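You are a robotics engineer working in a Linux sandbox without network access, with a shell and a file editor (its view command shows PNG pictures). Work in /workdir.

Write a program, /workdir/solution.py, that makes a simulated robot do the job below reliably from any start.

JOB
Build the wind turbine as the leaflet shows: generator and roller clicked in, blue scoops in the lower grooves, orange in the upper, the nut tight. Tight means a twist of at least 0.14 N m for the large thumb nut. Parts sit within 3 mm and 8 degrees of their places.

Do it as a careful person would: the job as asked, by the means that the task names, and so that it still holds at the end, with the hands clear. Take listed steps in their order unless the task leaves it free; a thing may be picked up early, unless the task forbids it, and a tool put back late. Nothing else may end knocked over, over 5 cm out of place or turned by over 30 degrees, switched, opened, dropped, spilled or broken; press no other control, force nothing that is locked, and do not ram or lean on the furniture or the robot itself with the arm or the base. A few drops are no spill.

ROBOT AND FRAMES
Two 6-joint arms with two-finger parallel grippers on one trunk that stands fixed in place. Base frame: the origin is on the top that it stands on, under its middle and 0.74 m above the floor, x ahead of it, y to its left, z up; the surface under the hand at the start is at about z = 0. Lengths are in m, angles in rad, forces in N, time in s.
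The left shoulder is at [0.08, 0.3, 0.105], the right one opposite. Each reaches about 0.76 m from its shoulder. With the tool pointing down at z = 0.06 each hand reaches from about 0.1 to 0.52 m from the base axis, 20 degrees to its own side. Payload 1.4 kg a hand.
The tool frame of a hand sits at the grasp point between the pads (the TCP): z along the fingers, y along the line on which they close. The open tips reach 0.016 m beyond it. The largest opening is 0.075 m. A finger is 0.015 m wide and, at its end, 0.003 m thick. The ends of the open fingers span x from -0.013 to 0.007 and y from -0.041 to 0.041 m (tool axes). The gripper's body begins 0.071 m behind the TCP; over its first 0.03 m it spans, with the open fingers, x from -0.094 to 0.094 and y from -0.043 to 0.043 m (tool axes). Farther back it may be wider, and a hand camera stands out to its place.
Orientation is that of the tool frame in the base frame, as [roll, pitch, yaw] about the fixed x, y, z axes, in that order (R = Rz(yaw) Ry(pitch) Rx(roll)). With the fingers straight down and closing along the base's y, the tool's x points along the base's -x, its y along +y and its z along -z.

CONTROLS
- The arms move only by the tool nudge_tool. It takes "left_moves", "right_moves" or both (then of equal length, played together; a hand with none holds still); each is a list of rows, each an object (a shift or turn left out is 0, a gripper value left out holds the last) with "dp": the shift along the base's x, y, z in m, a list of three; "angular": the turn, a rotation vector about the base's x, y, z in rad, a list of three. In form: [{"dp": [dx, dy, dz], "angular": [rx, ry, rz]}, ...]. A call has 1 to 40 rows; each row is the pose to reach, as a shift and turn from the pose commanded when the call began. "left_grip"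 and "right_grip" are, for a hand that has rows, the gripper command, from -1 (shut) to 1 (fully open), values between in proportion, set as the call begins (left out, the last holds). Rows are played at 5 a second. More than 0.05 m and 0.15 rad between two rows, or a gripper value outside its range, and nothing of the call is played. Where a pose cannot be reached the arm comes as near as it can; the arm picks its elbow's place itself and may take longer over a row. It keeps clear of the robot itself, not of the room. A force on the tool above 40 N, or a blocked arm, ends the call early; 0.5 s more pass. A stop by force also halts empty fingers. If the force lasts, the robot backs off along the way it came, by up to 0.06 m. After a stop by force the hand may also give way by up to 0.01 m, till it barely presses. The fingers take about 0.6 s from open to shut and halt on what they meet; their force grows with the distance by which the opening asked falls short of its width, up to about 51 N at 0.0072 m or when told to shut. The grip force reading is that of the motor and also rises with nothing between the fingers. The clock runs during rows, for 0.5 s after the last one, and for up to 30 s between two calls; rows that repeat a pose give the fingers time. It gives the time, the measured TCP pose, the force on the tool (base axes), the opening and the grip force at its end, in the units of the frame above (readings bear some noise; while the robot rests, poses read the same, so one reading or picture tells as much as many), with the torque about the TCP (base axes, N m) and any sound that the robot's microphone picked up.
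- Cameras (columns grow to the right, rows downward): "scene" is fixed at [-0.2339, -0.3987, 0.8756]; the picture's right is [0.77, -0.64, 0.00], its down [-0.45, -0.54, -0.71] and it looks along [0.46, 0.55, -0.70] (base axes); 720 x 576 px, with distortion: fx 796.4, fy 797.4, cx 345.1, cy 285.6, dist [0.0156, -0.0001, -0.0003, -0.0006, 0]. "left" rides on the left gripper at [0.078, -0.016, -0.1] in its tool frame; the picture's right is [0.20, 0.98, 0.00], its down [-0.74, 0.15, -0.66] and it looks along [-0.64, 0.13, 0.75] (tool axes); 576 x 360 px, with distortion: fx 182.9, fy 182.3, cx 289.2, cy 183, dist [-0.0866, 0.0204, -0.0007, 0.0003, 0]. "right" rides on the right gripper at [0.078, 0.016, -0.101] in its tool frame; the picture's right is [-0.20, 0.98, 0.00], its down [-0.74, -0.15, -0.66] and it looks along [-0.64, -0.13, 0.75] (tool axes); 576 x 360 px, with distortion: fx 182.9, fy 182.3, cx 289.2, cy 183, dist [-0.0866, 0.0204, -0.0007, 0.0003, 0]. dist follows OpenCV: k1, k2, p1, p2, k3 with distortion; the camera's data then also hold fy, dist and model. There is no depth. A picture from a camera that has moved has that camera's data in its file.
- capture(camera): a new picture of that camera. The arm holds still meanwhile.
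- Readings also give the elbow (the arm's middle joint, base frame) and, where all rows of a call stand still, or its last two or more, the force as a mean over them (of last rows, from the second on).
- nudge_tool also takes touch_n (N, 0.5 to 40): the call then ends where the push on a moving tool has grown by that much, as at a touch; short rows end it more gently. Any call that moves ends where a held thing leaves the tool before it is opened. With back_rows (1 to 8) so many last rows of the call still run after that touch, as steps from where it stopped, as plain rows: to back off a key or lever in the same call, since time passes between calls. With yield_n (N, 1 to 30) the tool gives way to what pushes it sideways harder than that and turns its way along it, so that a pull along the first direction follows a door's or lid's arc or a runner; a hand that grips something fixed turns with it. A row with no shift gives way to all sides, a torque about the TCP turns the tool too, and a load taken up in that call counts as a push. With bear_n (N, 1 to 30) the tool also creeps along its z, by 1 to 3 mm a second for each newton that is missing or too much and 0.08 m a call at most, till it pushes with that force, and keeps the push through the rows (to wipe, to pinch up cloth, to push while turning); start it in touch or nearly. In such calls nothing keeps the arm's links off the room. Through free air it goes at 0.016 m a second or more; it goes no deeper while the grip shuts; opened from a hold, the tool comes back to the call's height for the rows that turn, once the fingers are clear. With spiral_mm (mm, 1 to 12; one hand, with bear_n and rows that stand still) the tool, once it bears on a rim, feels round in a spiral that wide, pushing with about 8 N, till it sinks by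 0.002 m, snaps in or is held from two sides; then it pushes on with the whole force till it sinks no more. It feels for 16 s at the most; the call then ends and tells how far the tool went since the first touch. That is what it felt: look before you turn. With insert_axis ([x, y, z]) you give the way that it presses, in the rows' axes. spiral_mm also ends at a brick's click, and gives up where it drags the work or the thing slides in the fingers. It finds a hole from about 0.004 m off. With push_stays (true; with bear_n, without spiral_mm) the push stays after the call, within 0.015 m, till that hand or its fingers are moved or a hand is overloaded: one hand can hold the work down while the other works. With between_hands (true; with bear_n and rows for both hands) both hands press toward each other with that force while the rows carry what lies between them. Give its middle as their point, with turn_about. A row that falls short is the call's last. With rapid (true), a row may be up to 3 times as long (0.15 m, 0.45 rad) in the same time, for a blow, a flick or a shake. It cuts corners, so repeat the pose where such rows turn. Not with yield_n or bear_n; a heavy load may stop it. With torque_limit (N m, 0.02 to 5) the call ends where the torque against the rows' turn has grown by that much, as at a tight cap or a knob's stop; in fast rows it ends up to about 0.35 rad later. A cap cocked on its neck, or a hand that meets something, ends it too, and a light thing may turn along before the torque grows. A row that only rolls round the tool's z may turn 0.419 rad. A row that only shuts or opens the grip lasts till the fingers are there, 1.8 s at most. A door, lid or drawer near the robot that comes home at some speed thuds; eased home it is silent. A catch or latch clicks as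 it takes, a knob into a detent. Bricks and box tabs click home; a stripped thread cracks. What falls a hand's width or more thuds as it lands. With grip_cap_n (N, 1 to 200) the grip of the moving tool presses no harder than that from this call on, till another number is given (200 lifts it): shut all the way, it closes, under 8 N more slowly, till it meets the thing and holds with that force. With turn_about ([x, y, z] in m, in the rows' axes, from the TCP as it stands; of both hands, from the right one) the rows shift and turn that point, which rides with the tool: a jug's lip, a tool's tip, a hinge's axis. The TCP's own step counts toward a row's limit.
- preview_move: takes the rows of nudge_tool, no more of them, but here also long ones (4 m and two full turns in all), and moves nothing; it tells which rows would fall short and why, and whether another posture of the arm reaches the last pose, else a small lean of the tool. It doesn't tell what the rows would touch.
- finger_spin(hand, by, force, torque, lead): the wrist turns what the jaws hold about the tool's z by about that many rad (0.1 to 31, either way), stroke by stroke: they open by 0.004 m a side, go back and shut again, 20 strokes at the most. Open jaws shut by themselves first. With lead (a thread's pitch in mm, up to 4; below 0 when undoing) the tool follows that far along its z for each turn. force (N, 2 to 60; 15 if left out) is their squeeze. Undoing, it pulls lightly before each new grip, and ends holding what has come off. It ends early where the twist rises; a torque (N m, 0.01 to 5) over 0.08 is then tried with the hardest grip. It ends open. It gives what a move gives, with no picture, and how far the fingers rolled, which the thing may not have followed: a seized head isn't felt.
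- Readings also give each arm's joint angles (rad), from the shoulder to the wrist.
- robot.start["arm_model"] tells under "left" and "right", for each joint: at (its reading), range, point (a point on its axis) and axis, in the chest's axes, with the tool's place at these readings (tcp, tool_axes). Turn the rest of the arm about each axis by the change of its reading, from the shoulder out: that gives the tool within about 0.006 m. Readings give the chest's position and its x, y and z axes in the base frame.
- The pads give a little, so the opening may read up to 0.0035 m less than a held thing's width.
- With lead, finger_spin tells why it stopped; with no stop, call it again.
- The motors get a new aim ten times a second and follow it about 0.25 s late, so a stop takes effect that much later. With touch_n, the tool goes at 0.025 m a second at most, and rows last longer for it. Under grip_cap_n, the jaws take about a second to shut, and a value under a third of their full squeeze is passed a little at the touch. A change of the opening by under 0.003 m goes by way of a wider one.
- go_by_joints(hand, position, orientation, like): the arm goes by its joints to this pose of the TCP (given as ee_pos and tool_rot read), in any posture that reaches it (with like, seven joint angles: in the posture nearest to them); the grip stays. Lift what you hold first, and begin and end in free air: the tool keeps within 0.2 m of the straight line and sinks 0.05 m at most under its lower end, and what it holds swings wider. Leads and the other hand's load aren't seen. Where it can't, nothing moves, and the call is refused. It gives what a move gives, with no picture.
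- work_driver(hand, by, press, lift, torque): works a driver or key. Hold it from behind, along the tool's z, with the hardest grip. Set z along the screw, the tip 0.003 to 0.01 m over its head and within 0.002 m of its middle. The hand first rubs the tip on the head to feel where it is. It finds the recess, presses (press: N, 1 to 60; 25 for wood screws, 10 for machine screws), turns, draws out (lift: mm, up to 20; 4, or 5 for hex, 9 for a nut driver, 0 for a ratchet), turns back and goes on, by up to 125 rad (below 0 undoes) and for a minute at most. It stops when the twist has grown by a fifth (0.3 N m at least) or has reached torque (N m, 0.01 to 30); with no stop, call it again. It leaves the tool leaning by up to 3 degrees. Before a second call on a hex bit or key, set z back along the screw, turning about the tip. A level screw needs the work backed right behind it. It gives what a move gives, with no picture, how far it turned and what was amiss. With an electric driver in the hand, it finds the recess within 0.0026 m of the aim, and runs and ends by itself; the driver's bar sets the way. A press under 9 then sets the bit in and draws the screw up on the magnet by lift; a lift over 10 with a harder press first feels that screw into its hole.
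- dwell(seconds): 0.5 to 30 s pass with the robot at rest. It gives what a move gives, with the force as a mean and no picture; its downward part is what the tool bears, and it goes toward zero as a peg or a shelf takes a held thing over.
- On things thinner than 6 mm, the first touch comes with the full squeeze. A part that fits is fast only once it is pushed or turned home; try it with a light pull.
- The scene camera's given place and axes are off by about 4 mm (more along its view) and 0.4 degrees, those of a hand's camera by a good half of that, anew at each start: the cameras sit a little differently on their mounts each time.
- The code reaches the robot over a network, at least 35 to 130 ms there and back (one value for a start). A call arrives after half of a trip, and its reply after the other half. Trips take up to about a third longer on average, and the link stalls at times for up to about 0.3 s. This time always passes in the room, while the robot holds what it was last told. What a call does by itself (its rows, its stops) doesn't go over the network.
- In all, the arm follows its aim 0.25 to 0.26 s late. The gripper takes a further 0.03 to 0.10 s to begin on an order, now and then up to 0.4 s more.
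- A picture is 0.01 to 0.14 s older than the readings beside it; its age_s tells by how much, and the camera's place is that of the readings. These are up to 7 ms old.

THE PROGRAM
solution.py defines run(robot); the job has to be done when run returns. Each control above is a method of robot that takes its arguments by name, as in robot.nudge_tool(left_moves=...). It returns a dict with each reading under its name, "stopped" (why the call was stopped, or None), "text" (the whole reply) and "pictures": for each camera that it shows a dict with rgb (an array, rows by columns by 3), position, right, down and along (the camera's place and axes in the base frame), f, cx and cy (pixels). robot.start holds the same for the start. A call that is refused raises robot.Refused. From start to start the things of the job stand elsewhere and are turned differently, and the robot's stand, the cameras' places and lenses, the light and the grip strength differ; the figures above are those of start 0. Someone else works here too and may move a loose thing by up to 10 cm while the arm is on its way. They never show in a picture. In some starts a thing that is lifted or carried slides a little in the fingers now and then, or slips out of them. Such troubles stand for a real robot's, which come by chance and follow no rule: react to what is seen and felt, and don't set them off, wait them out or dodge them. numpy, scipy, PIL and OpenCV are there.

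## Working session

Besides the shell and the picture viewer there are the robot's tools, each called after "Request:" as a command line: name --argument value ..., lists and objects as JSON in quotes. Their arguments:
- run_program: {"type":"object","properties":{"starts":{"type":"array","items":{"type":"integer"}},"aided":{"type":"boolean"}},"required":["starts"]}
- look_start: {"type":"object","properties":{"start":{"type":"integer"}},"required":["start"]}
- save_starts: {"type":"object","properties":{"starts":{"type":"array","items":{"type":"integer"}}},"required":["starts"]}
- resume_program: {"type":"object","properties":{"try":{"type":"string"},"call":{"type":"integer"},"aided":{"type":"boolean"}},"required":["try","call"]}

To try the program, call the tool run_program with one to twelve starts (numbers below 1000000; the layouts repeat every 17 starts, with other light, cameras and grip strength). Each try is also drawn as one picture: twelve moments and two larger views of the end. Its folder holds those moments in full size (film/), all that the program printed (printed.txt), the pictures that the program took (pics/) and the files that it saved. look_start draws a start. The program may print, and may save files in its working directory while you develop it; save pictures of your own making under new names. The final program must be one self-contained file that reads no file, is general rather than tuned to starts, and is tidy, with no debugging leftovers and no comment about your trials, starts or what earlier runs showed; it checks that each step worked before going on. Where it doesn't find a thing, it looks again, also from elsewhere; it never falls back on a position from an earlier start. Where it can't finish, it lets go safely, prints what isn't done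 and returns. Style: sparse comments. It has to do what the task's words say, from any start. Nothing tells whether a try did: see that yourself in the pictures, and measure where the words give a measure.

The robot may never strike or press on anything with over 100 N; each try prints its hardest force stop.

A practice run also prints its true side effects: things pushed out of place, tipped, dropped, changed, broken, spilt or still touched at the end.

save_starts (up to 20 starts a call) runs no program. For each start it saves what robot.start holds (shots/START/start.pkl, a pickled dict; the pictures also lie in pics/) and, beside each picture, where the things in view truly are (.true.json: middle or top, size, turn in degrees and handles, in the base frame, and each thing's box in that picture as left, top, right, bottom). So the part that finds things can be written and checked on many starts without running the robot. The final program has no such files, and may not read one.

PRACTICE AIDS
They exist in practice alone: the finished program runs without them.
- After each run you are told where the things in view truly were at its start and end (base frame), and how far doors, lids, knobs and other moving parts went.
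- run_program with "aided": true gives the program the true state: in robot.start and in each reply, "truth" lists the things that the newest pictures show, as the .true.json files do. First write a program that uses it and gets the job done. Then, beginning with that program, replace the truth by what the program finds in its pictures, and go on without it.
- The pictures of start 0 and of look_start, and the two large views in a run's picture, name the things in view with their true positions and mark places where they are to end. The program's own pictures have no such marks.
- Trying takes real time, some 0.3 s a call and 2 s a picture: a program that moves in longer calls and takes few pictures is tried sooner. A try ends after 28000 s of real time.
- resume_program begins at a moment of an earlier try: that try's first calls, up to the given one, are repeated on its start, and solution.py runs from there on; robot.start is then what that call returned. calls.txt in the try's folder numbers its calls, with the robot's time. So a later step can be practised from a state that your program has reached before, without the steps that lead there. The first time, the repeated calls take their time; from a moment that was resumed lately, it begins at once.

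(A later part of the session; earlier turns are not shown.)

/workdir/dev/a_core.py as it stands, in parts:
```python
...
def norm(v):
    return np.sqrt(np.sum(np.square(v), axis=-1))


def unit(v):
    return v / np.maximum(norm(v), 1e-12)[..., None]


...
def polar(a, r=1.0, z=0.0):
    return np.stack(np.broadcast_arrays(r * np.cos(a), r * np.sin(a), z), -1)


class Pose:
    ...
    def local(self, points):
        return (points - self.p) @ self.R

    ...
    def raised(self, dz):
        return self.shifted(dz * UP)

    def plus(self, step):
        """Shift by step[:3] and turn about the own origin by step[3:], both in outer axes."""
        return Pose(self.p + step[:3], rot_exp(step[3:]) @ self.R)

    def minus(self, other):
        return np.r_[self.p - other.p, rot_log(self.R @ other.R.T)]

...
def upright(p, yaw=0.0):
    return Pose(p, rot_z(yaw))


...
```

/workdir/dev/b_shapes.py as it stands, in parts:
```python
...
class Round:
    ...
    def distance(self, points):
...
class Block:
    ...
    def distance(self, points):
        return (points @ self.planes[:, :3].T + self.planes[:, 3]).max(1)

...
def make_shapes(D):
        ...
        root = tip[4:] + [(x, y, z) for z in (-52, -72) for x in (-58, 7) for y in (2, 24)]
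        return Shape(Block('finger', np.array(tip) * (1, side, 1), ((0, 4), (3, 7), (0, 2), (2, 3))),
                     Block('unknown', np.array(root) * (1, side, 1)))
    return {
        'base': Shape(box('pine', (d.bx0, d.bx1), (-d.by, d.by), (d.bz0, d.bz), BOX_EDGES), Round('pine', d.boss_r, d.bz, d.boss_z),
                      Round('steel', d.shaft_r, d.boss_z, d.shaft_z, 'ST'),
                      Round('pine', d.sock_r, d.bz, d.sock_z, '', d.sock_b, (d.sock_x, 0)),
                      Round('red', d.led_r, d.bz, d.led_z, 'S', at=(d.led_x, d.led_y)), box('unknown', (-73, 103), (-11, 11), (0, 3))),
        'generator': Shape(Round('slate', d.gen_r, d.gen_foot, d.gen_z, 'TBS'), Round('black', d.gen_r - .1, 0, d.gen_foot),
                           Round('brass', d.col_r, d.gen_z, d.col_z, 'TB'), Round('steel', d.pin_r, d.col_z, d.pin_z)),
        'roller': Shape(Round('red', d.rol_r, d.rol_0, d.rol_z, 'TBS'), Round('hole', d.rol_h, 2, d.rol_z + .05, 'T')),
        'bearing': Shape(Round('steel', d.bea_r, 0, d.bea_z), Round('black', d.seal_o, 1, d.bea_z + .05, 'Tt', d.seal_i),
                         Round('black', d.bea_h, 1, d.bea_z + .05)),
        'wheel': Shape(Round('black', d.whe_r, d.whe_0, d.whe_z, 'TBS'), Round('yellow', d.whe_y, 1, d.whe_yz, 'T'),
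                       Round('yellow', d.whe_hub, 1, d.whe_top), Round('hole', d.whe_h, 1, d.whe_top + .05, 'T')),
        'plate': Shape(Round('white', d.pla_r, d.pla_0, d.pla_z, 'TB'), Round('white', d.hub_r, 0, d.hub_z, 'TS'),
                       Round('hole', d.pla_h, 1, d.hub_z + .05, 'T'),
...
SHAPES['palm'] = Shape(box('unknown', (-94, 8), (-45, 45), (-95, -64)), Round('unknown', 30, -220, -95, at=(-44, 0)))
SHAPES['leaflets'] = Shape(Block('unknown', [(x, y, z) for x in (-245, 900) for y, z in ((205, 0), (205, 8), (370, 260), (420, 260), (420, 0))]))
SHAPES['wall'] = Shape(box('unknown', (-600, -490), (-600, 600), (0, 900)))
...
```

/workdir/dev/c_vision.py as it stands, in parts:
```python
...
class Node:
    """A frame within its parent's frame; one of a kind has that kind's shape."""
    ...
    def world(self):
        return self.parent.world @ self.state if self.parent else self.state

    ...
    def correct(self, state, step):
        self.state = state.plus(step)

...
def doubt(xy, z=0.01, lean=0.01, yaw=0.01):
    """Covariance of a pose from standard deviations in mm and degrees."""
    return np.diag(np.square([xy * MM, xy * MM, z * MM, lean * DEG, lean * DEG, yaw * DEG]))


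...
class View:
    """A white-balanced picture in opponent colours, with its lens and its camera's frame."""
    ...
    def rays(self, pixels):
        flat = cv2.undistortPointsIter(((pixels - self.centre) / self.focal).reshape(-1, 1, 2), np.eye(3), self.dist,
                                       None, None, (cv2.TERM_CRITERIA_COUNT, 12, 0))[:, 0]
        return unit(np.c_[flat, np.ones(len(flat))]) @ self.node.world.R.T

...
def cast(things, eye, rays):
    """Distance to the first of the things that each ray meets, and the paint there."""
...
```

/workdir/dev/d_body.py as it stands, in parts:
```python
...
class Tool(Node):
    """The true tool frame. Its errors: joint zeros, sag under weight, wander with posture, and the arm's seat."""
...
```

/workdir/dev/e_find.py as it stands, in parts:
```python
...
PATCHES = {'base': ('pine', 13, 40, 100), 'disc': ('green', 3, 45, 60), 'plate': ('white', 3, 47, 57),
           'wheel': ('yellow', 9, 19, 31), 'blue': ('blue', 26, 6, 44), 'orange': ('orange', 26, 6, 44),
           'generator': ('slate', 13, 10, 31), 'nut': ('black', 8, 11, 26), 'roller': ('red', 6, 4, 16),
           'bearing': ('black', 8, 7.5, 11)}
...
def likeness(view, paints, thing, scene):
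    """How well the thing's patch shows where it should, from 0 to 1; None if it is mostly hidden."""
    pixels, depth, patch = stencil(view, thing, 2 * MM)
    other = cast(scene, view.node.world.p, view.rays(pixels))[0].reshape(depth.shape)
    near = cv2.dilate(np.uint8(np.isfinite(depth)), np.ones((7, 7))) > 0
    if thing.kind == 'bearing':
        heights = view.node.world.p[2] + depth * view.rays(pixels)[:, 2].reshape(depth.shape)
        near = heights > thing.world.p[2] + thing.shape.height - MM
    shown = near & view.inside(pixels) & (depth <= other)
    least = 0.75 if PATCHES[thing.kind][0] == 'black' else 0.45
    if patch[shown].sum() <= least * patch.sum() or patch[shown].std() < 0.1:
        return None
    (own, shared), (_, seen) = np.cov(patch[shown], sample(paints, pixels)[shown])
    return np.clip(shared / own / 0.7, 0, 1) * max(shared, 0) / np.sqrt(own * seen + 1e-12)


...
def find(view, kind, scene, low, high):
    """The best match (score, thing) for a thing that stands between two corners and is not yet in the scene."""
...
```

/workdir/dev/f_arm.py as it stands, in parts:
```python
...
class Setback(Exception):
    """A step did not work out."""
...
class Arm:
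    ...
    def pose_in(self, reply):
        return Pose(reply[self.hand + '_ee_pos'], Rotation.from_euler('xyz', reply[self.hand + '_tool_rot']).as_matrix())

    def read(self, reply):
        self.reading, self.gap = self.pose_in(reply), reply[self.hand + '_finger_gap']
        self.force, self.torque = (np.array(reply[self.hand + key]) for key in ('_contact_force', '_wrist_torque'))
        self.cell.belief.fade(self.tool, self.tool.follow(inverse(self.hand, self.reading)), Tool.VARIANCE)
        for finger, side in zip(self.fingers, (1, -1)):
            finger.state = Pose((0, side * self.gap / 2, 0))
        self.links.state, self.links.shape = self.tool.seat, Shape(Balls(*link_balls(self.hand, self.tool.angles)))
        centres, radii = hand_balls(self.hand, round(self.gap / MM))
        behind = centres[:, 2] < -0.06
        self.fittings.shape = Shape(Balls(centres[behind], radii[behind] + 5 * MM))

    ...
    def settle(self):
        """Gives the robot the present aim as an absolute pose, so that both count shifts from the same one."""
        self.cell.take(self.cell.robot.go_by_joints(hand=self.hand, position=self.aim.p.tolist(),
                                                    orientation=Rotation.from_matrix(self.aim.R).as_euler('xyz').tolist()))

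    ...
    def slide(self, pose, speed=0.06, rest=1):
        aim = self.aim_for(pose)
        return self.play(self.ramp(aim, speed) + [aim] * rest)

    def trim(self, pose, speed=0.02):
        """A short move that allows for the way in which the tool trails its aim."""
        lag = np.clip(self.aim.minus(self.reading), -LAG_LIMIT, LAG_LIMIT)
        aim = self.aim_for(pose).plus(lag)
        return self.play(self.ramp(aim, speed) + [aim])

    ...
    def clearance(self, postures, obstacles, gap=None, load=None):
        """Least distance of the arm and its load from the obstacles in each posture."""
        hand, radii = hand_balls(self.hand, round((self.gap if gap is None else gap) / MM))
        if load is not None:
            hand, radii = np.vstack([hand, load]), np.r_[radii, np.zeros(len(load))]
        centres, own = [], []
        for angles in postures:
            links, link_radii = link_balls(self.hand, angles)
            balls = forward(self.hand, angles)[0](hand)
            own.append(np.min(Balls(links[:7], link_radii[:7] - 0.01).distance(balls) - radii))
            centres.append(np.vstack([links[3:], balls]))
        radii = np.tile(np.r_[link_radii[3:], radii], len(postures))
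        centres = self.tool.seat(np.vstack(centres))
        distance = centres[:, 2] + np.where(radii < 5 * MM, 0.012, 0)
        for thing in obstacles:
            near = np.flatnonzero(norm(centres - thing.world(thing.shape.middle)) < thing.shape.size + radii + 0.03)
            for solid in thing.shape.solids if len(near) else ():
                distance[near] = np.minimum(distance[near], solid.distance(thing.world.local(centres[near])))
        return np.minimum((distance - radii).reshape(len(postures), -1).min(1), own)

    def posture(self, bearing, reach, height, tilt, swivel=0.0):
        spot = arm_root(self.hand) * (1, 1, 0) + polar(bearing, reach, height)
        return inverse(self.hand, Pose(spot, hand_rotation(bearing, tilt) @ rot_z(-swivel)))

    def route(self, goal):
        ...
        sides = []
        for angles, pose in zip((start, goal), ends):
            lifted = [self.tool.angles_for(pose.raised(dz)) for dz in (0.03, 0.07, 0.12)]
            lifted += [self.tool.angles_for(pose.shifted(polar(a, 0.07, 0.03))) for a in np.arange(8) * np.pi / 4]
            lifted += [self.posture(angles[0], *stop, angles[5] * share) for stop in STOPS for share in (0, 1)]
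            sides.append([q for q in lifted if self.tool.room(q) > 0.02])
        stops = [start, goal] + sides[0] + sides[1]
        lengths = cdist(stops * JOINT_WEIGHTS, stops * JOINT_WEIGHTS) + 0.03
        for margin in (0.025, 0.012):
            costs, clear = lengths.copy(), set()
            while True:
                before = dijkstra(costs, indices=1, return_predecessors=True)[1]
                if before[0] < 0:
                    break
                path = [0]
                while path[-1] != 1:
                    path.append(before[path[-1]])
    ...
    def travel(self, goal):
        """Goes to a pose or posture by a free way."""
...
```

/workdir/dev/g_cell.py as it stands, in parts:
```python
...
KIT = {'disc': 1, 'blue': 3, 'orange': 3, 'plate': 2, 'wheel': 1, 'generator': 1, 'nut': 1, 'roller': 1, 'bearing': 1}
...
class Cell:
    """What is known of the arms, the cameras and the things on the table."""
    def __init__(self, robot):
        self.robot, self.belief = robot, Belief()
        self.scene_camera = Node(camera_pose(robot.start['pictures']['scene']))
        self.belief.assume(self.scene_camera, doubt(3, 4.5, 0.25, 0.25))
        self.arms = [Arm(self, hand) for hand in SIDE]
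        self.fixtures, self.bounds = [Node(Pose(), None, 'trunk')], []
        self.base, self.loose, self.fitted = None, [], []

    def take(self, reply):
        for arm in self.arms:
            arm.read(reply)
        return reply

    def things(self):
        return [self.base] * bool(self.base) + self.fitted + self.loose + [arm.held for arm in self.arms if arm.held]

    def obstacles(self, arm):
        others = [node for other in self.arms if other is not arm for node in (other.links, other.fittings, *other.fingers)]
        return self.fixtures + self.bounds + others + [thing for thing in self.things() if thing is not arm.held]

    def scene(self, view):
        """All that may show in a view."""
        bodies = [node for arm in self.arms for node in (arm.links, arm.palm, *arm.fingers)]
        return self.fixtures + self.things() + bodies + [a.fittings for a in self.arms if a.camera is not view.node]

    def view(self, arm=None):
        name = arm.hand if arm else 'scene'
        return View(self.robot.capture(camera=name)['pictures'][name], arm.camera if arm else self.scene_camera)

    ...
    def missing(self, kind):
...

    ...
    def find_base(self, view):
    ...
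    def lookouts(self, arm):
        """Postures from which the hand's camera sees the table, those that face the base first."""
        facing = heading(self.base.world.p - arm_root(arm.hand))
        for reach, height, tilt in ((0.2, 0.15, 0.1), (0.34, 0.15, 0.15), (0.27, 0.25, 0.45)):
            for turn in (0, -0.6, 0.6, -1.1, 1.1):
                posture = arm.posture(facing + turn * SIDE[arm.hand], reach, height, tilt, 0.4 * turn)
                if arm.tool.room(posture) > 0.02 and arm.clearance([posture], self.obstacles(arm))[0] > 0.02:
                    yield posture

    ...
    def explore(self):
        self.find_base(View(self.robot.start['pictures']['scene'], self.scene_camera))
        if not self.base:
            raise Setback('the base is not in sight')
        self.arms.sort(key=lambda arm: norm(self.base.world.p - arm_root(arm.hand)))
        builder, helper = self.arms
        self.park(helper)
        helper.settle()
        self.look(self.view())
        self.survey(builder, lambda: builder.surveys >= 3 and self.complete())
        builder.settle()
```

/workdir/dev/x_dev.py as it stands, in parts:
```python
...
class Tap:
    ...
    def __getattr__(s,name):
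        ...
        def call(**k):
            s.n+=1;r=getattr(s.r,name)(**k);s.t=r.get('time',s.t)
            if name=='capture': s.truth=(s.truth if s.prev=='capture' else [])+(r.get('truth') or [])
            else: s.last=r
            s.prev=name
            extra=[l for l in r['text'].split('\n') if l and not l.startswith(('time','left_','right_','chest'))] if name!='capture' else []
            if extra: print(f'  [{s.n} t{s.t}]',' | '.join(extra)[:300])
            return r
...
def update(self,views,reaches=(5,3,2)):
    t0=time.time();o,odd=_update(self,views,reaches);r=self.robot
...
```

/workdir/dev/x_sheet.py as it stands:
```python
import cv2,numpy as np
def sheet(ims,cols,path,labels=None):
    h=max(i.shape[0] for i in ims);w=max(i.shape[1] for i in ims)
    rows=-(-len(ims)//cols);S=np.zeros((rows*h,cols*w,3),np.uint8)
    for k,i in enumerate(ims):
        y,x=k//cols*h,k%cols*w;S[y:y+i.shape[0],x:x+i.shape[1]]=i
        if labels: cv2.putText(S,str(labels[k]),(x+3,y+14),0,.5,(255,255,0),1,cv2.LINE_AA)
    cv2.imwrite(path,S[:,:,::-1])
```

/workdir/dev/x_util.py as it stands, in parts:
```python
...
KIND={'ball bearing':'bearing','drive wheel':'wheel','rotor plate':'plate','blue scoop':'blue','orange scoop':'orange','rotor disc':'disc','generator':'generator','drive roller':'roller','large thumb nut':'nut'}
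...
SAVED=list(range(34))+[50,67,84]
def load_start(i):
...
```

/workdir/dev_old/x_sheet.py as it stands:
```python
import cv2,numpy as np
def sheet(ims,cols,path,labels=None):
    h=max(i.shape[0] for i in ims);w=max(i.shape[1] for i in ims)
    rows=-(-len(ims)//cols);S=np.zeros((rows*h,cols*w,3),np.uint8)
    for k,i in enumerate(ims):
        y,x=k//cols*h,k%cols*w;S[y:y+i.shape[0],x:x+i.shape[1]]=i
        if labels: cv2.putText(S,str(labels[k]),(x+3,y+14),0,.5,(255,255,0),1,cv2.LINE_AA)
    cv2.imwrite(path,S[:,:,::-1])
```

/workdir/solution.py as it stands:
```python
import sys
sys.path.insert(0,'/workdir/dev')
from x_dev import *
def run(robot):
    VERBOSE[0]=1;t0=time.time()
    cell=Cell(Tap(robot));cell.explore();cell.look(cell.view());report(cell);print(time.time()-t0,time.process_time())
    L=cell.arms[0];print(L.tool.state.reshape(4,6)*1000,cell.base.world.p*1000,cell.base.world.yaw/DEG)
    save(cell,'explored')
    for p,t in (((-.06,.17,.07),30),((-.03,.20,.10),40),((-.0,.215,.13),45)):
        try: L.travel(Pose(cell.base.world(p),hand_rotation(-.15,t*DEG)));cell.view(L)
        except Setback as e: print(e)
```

```bash
cd /workdir; cat > dev/x_fake.py <<'E'
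"""Kinematic stand-in for the robot, to debug program logic offline."""
from x_dev import *
RGB=np.array(list(COLOURS.values()),np.float32)
WIDTH={'generator':28,'roller':14,'bearing':22,'wheel':56,'plate':18,'blue':2,'orange':2,'disc':18,'nut':30}
class Fake:
    class Refused(Exception): pass
    def __init__(s,i):
        s.start,s.parts,s.base=load_start(i);s.t=0;s.rng=np.random.default_rng(i);s.twin=Cell(s);s.arms={a.hand:a for a in s.twin.arms}
        s.twin.base=s.base;s.twin.loose=s.parts;s.twin.fixtures.append(Node(Pose(),s.base,'leaflets'));s.turn=0
        for k in KIT:
            while s.twin.missing(k):
                p=s.base.world.p+[s.rng.uniform(-.2,.12),s.rng.uniform(-.3,.35),0]
                if all(norm(p-t.world.p)>t.shape.radius+SHAPES[k].radius+.025 for t in s.twin.things()) and norm(p[:2]-(.06,.3))>.18: s.parts.append(Node(Pose(p),None,k))
        s.pose={h:a.reading for h,a in s.arms.items()};s.cmd=dict(s.pose);s.gap={h:.075 for h in SIDE};s.held={h:None for h in SIDE}
        for a in s.arms.values(): a.tool.correct(s.rng.normal(size=24)*np.sqrt(Tool.VARIANCE)*.6,0)
        s.pics=dict(s.start['pictures']);s.start=dict(s.start,pictures={c:s.capture(c)['pictures'][c] for c in s.pics},truth=s.truth())
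    def truth(s):
        N={v:k for k,v in KIND.items()}
        return [dict(name=N[t.kind],centre=t.world((.009*(t.kind in SCOOPS),0,t.shape.height/2)).tolist(),yaw=t.world.yaw/DEG-90*(t.kind in SCOOPS),tilt=round(t.world.lean/DEG),foot_top_z=[t.world.p[2],0]) for t in s.parts]
    def capture(s,camera):
        node=s.twin.scene_camera if camera=='scene' else s.arms[camera].camera;pic=s.pics[camera];v=View(pic,node);h,w=pic['rgb'].shape[:2]
        if 'rays' not in pic: pic['rays']=v.rays(np.stack(np.meshgrid(np.arange(w),np.arange(h)),-1).astype(float))@node.world.R
        im=RGB[cast(s.twin.scene(v),node.world.p,pic['rays']@node.world.R.T)[1]].reshape(h,w,3)
        return dict(pictures={camera:dict(pic,rgb=cv2.GaussianBlur(im,(0,0),.8).astype(np.uint8))},text='',truth=s.truth())
    def reply(s):
        r=dict(time=round(s.t,1),stopped=None,text='')
        for h,P in s.pose.items(): r.update({h+'_ee_pos':P.p.tolist(),h+'_tool_rot':Rotation.from_matrix(P.R).as_euler('xyz').tolist(),h+'_finger_gap':s.gap[h],h+'_contact_force':[0,0,0],h+'_wrist_torque':[0,0,0],h+'_grip_force':0})
        return s.twin.take(r)
    def floor(s,t):
        if norm((t.world.p-s.base.world.p)[:2])>.045: return 0
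        return dict(generator=16,roller=43,bearing=36,wheel=44,plate=57+56*any(x.kind=='plate' and x is not t and x.world.p[2]>.03 for x in s.parts),blue=60,orange=116,disc=169,nut=183)[t.kind]*MM
    def go_by_joints(s,hand,position,orientation): s.pose[hand]=s.cmd[hand]=Pose(position,Rotation.from_euler('xyz',orientation).as_matrix());return s.reply()
    def dwell(s,seconds): s.t+=seconds;return s.reply()
    def nudge_tool(s,**k):
        for h,a in s.arms.items():
            rows=k.get(h+'_moves')
            if not rows: continue
            st=np.array([[0]*6]+[r['dp']+r['angular'] for r in rows]);ps=[s.cmd[h].plus(x) for x in st];d=np.array([b.minus(c) for c,b in zip(ps,ps[1:])])
            assert len(rows)<=40 and norm(d[:,:3]).max()<=.05 and norm(d[:,3:]).max()<=.15,d
            g=k.get(h+'_grip');t=s.held[h]
            if g is not None:
                g=.0375*(g+1)
                if t and g>s.gap[h]:
                    W=t.world;z=s.floor(t);t.parent=None;t.state=upright((*W.p[:2],z),W.yaw);s.held[h]=t=None;print(f'   (fake: fell {(W.p[2]-z)*1000:.0f} mm)')
                elif not t:
                    for x in s.parts:
                        if g<WIDTH[x.kind]*MM<s.gap[h] and min(q.distance(x.world.local(a.tool.world([(0.003,0,.012)])))[0] for q in x.shape.solids)<.003:
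                            x.state=a.tool.world.inv()@x.world;x.parent=a.tool;s.held[h]=t=x;s.gap[h]=WIDTH[x.kind]*MM-.0005;break
                if not t: s.gap[h]=g
            s.pose[h]=s.cmd[h]=ps[-1];s.t+=.2*len(rows)+.5
            if t:
                s.reply();s.pose[h]=s.pose[h].raised(max(0,s.floor(t)-t.world.p[2]))
        return s.reply()
E
cat > tmp/t19.py <<'E'
import sys;sys.path.insert(0,'dev')
from x_dev import *
for i in SAVED:
    d,things,base=load_start(i);c=Cell(type('R',(),dict(start=d)));v=View(d['pictures']['scene'],c.scene_camera)
    s,b=find(v,'base',c.scene(v),(0.1,-0.6),(0.65,0.75));print(i,round(s,2),b and (b.world.minus(base.world)[[0,1,5]]*[1e3,1e3,57]).round(),end='; ')
E
python3 tmp/t19.py
```

```text
0 0.88 [-7. -3. -0.]; 1 0.82 [-2. -3. -0.]; 2 0.01 [ 209. -148.    1.]; 3 0.8 [-1.  6. -0.]; 4 0.8 [4. 2. 0.]; 5 0.8 [ 4.  4. -0.]; 6 0.85 [-4.  0.  0.]; 7 0.74 [-9. -6.  1.]; 8 0.84 [10. 14. -0.]; 9 0.83 [ 1. -9. -0.]; 10 0.8 [-11.  -6.  -0.]; 11 0.75 [-6. -4.  0.]; 12 0.88 [-13.  -1.  -0.]; 13 0.84 [ 4.  8. -0.]; 14 0.75 [-4.  2. -0.]; 15 0.71 [-6. 10. -0.]; 16 0.79 [-1.  9.  0.]; 17 0.88 [ 9. -3.  0.]; 18 0.9 [-3. 15.  0.]; 19 0.89 [ 1. -5. -0.]; 20 0.77 [16. -4.  0.]; 21 0.84 [-1. -3. -0.]; 22 0.84 [1. 1. 0.]; 23 0.88 [ 2.  1. -0.]; 24 0.89 [-5. -4.  1.]; 25 0.79 [-3.  8.  0.]; 26 0.89 [ 3. -1. -0.]; 27 0.8 [-1. -9. -0.]; 28 0.71 [12. 15. -1.]; 29 0.85 [ 6. -1. -0.]; 30 0.89 [-0. 10. -0.]; 31 0.79 [-3.  2.  0.]; 32 0.94 [-3.  3. -0.]; 33 0.59 [-1. -8. -0.]; 50 0.65 [10. 18. -1.]; 67 0.76 [ -2. -16.  -0.]; 84 0.58 [ 4. 11. -0.]; 
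```

```bash
cd /workdir; python3 - <<'E'
s=open('dev/e_find.py').read()
s=s.replace("least = 0.75 if PATCHES[thing.kind][0] == 'black' else 0.45","least = {'black': 0.75, 'pine': 0.25}.get(PATCHES[thing.kind][0], 0.45)")
open('dev/e_find.py','w').write(s)
s=open('dev/f_arm.py').read()
s=s.replace("for margin in (0.025, 0.012):","for margin in (0.025, 0.012) if self.calibrated else (0.05, 0.03):")
s=s.replace("    def trim(self","""    def rise(self):
        \"\"\"Straight up over everything, leaning outward as the wrist demands.\"\"\"
        pose, across = self.tool.world, self.tool.axes[1]
        lean = 0.5 + self.tool.angles[1:4].sum()
        self.slide(pose.plus(np.r_[max(0.265 - pose.p[2], 0) * UP, -max(lean, 0) * across]), 0.12)

    def trim(self""")
open('dev/f_arm.py','w').write(s)
s=open('dev/g_cell.py').read()
s=s.replace("doubt(3, 4.5, 0.25, 0.25)","doubt(3.5, 4.5, 0.3, 0.3)")
a=s.index("        self.find_base(View(self.robot.start");b=s.index("        self.arms.sort")
s=s[:a]+'''        for arm in self.arms:
            arm.rise()
            arm.settle()
        self.find_base(self.view())
        for arm, turn in itertools.product(self.arms, (-0.5, 0.4)):
            if not self.base:
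                arm.travel(arm.posture(turn * SIDE[arm.hand], 0.26, 0.3, 0.6))
                self.find_base(self.view())
        if not self.base:
            raise Setback('the base is not in sight')
'''+s[b:]
s=s.replace("        helper.settle()\n","").replace("        builder.settle()\n","").replace("self.obstacles(arm))[0] > 0.02:","self.obstacles(arm))[0] > (0.02 if arm.calibrated else 0.04):")
open('dev/g_cell.py','w').write(s)
s=open('dev/f_arm.py').read()
s=s.replace("thing.shape.size + radii + 0.03)","thing.shape.size + radii + 0.05)")
open('dev/f_arm.py','w').write(s)
E
mkdir -p tmp/f; cat > tmp/fake.py <<'E'
import sys,os;sys.path.insert(0,'/workdir/dev');sys.path.insert(0,'/workdir');os.chdir('/workdir/tmp/f')
from x_fake import *
import solution
for i in sys.argv[1:]:
    print('=====',i);solution.run(Fake(int(i)))
E
python3 tmp/fake.py 2
```

```text
===== 2
  [7] found disc [145. 512.] (-3.1 0.1 0)
  [7] found blue [244.  99.] (-2.1 0.2 0 0.3)
  [7] found blue [203. 330.] (-2.7 -1.2 -0 -10.5)
  [7] found blue [288. 134.] (-2.4 -0 -0 2.7)
  [7] found orange [356.  -1.] (-1.5 0.3 0 -0.1)
  [7] found orange [215. -75.] (-1.7 0.5 -0 0.1)
  [7] found orange [178. 192.] (-0.5 1.4 -0 11.1)
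  [7] found plate [430. 562.] (-0.3 0.3 -0 -0.4)
  [7] found plate [447. 313.] (0.1 0 -0 -0.4)
  [7] found wheel [301. 447.] (-0.2 0.1 0)
  [7] found generator [386. 423.] (-0 0.2 0)
  [9 t10.8] look (986, 1017) 0.2s 
  [11 t13.7] look (875, 906) 0.4s 
  [11] found bearing [454.  47.] (1.2 -0.6 -0)
  [12 t13.7] look (650, 671) 0.6s 
  [12] found nut [392.  88.] (-0.4 0.3 -0)
  [12] found roller [235. 190.] (-0.3 0.2 -0)
  [14 t19.2] look (899, 926) 0.6s 
  [15 t19.2] look (850, 855) 0.6s 
  [17 t26.3] look (949, 968) 0.6s 
  [18 t26.3] look (487, 494) 0.2s 
  [19 t26.3] look (951, 968) 0.2s 
errors disc(0 0.5 0) blue(0.3 0 0 0.2) blue(0.1 0.5 0 -0.1) blue(0.1 0.2 0 0.6) orange(0.7 -0.3 0 0) orange(0.1 -0.2 -0 0.8) orange(0.2 0.1 -0 1.8) plate(0.4 0.6 -0 -0.4) plate(0.3 0.4 -0 -0.4) wheel(0.2 0.5 0) generator(0.3 0.5 -0) bearing(0.8 0 0) nut(0.1 0.1 -0) roller(0 0.2 0)
20.05017399787903 22.243651136
[[  2.13  -3.1   -9.68 -46.37  37.44  23.49]
 [  0.    -0.    -0.03  -0.2    0.01   0.  ]
 [  0.13  -0.06  -0.07   0.23   0.12   0.27]
 [  0.1   -1.85   0.28   1.     1.66   0.  ]] [345.17 275.32  -0.  ] -89.97745957671266
SAVED explored at call 19 t26.3
```

Request:
run_program --starts '[2]' --aided true

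```text
start 2: the program ran to its end; ended at 53 s after 23 calls; force stops 0; side effects: none; picture: runs/011_start2/film.png
truly, at the start (base frame, m): ball bearing middle [0.453, 0.048, 0.004], turned -138.0 degrees; drive wheel middle [0.301, 0.447, 0.007], turned 47.0 degrees; rotor plate middle [0.43, 0.562, 0.028], turned 43.0 degrees; blue scoop middle [0.215, 0.33, 0.026], turned -89.0 degrees; blue scoop middle [0.299, 0.136, 0.026], turned -77.0 degrees; blue scoop middle [0.243, 0.107, 0.026], turned 19.0 degrees; rotor plate middle [0.447, 0.313, 0.028], turned 71.0 degrees; orange scoop middle [0.186, 0.186, 0.026], turned -130.0 degrees; orange scoop middle [0.356, 0.008, 0.026], turned 7.0 degrees; orange scoop middle [0.225, -0.073, 0.026], turned -73.0 degrees; rotor disc middle [0.148, 0.512, 0.007], turned -154.0 degrees; generator middle [0.386, 0.423, 0.018], turned 70.0 degrees; drive roller middle [0.235, 0.19, 0.006], turned -129.0 degrees; large thumb nut middle [0.392, 0.088, 0.008], turned -149.0 degrees; axle keeper middle [0.395, -0.22, 0.005], turned -90.0 degrees; buggy chassis middle [0.455, -0.41, 0.028], turned -90.0 degrees
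truly, at the end (base frame, m): ball bearing middle [0.453, 0.048, 0.004], turned -138.0 degrees; drive wheel middle [0.301, 0.447, 0.007], turned 47.0 degrees; rotor plate middle [0.43, 0.562, 0.028], turned 43.0 degrees; blue scoop middle [0.215, 0.33, 0.026], turned -89.0 degrees; blue scoop middle [0.299, 0.136, 0.026], turned -77.0 degrees; blue scoop middle [0.243, 0.107, 0.026], turned 19.0 degrees; rotor plate middle [0.447, 0.313, 0.028], turned 71.0 degrees; orange scoop middle [0.186, 0.186, 0.026], turned -130.0 degrees; orange scoop middle [0.356, 0.008, 0.026], turned 7.0 degrees; orange scoop middle [0.225, -0.073, 0.026], turned -73.0 degrees; rotor disc middle [0.148, 0.512, 0.007], turned -154.0 degrees; generator middle [0.386, 0.423, 0.018], turned 70.0 degrees; drive roller middle [0.235, 0.19, 0.006], turned -129.0 degrees; large thumb nut middle [0.392, 0.088, 0.008], turned -149.0 degrees; turbine leaflet middle [0.639, 0.215, 0.133], turned -88.0 degrees; buggy chassis middle [0.455, -0.41, 0.028], turned -90.0 degrees
  [1 t2.0] left joints allow a turn about the tool's z of: [2.094, -2.094]
  [3 t4.7] right joints allow a turn about the tool's z of: [2.094, -2.094]
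  [5] found disc [145. 512.] (-2.5 0.2 0)
  [5] found blue [243.  99.] (-2.6 0.9 0 -0.2)
  [5] found blue [287. 136.] (-3.1 2.1 -0 1.6)
  [5] found orange [354.   2.] (-2.6 2.5 0 0.2)
  [5] found orange [213. -72.] (-3 3.5 -0 -0.9)
  [5] found orange [177. 194.] (-1.3 3.4 -0 9.8)
  [5] found plate [430. 562.] (0.1 0.4 0 0.5)
  [5] found wheel [301. 449.] (-0.2 1.5 -0.5)
  [5] found generator [386. 424.] (-0.4 1 -0.5)
  [5] found nut [390.  90.] (-2 1.6 -0.7)
  [5] found roller [235. 192.] (-0.4 2.3 -0.1)
  [5] found bearing [451.  50.] (-2 1.8 0)
  [6 t16.8] right joints allow a turn about the tool's z of: [2.094, -2.094]
  [7 t16.8] look (736, 787) 0.2s 
  [8 t22.6] left joints allow a turn about the tool's z of: [1.92, -2.443]
  [9 t22.6] look (655, 693) 0.2s 
  [9] found blue [207. 330.] (1.3 0.3 -0 -1.7)
  [9] found plate [448. 313.] (0.9 0.2 0 -0.1)
  [10 t22.6] look (692, 734) 0.3s 
  [11 t30.7] left joints allow a turn about the tool's z of: [2.443, -1.92]
  [12 t30.7] look (857, 923) 0.4s 
  [13 t30.7] look (809, 856) 0.3s 
  [14 t38.9] left joints allow a turn about the tool's z of: [1.745, -2.618]
  [15 t38.9] look (903, 980) 0.3s 
  [16 t38.9] look (476, 493) 0.2s 
  [17 t38.9] look (905, 980) 0.2s 
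errors disc(0.6 -0.3 0) blue(0.2 -0.9 -0 0.2) blue(-0 -0.4 -0 1.1) orange(0.8 -0.4 0 0.5) orange(-0.3 -0.3 -0 0.5) orange(-0.1 0.4 -0 2) plate(0.2 -0.7 0 0.7) wheel(0.1 0.2 -0.5) generator(0 -0.1 -0.5) nut(-0.4 -0.4 -0.7) roller(0.2 0.1 -0.1) bearing(-0.2 -0.3 0) blue(0.7 0.3 -0 0.4) plate(0.8 -0.4 0 0.1)
35.83780241012573 13.150064918
[[ 0.37  5.71 -0.76  3.2  -0.46  6.96]
 [ 0.    0.01 -0.    0.03 -0.04  0.  ]
 [ 0.17  0.01  0.01  0.27  0.79 -0.29]
 [ 1.91  0.69  0.53  2.33 -8.17 -0.  ]] [345.03 274.82   0.  ] -89.9814431184766
SAVED explored at call 17 t38.9
  [18 t49.2] left joints allow a turn about the tool's z of: [1.745, -2.269]
  [20 t51.0] left joints allow a turn about the tool's z of: [1.92, -2.269]
  [22 t52.8] left joints allow a turn about the tool's z of: [1.92, -2.094]
```

```bash
cd /workdir; sed -i "s/('time','left_','right_','chest'))/('time','left_','right_','chest','left joints','right joints'))/" dev/x_dev.py; ls runs/011_start2/pics | tail -6; python3 - <<'E'
import sys;sys.path.insert(0,'dev')
from x_util import *
ims=[cv2.resize(cv2.imread(f'runs/011_start2/pics/0{n}_left.png')[::-1,::-1,::-1][100:],None,fx=2,fy=2,interpolation=cv2.INTER_CUBIC) for n in (19,23)]
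sheet(ims,1,'tmp/a.png')
E
```

```text
025_left.json
025_left.png
027_left.json
027_left.png
029_left.json
029_left.png[ WARN:0@0.266] global loadsave.cpp:275 findDecoder imread_('runs/011_start2/pics/019_left.png'): can't open/read file: check file path/integrity
Traceback (most recent call last):
  File "<stdin>", line 3, in <module>
TypeError: 'NoneType' object is not subscriptable
```

View /workdir/tmp/a.png

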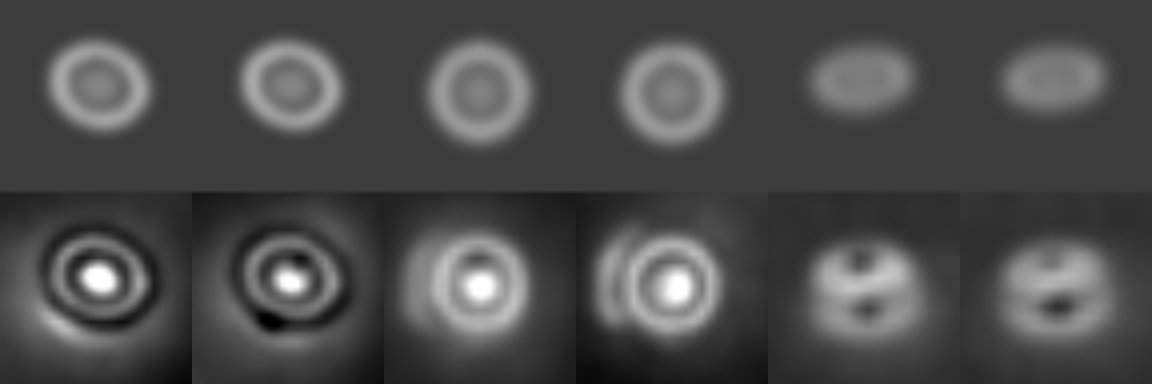

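```bash
cd /workdir; tail -4 runs/011_start2/calls.txt | cut -c1-150; python3 - <<'E'
import sys;sys.path.insert(0,'dev')
from x_util import *
ims=[cv2.resize(cv2.imread(f'runs/011_start2/pics/0{n}_left.png')[::-1,::-1,::-1][80:,100:480],None,fx=2,fy=2,interpolation=cv2.INTER_CUBIC) for n in (25,29)]
sheet(ims,2,'tmp/a.png')
E
```

```text
20 51.0 s nudge_tool
21 51.1 s capture
22 52.8 s nudge_tool
23 52.9 s capture
```

View /workdir/tmp/a.png

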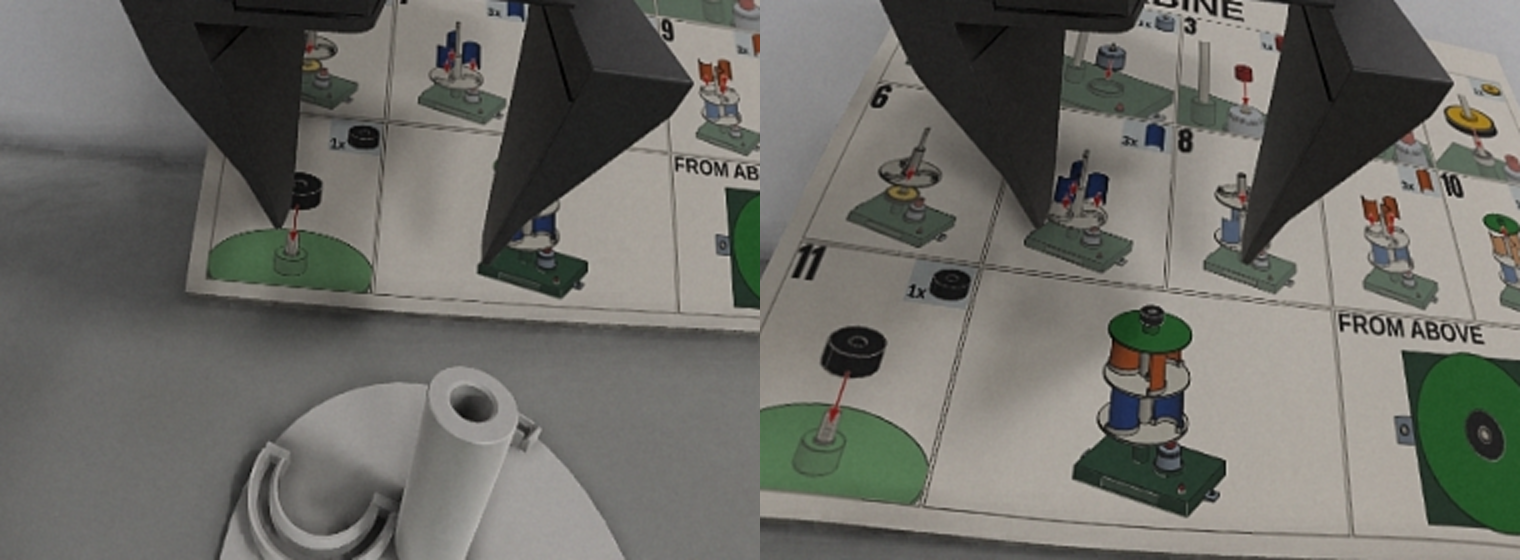

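```bash
cd /workdir; python3 - <<'E'
import sys;sys.path.insert(0,'dev')
from x_util import *
a=cv2.imread(f'runs/011_start2/pics/029_left.png')[::-1,::-1,::-1][225:345,250:340]
ims=[cv2.resize(np.uint8(255*(a/160).clip(0,1)**.8),None,fx=4,fy=4,interpolation=cv2.INTER_CUBIC)];lab=['leaflet']
eye=polar(-62*DEG,1.0,.1+.6);al=unit(np.array([.015,0,.09])-eye);r=unit(np.cross(al,UP));d=np.cross(al,r)
v=View(dict(rgb=np.ones((480,360,3))*100,f=2300,cx=180,cy=230),Node(Pose(eye,np.array([r,d,al]).T)))
rays=v.rays(np.stack(np.meshgrid(np.arange(360),np.arange(480)),-1).astype(float))
for y0,y1 in ((0,60),(30,90),(60,0)):
    sc=[Node(Pose(),None,'base'),Node(Pose((0,0,.169)),None,'disc'),Node(Pose((.035,0,.016)),None,'generator')]
    for z,y,k in ((.057,y0,'blue'),(.113,y1,'orange')):
        p=Node(upright((0,0,z),y*DEG),None,'plate');sc+=[p]+[Node(upright((0,0,0),t)@GROOVE,p,k) for t in THIRDS]
    dep,pa=cast(sc,eye,rays);im=np.array(list(COLOURS.values()))[pa]*np.clip(1-(np.nan_to_num(dep,posinf=1.1)-1.1)*4,.3,1.2)[:,None]
    ims.append(np.uint8(im.clip(0,255)).reshape(480,360,3));lab.append(f'{y0},{y1}')
sheet(ims,4,'tmp/a.png',lab)
E
```

```text
(no output)
```

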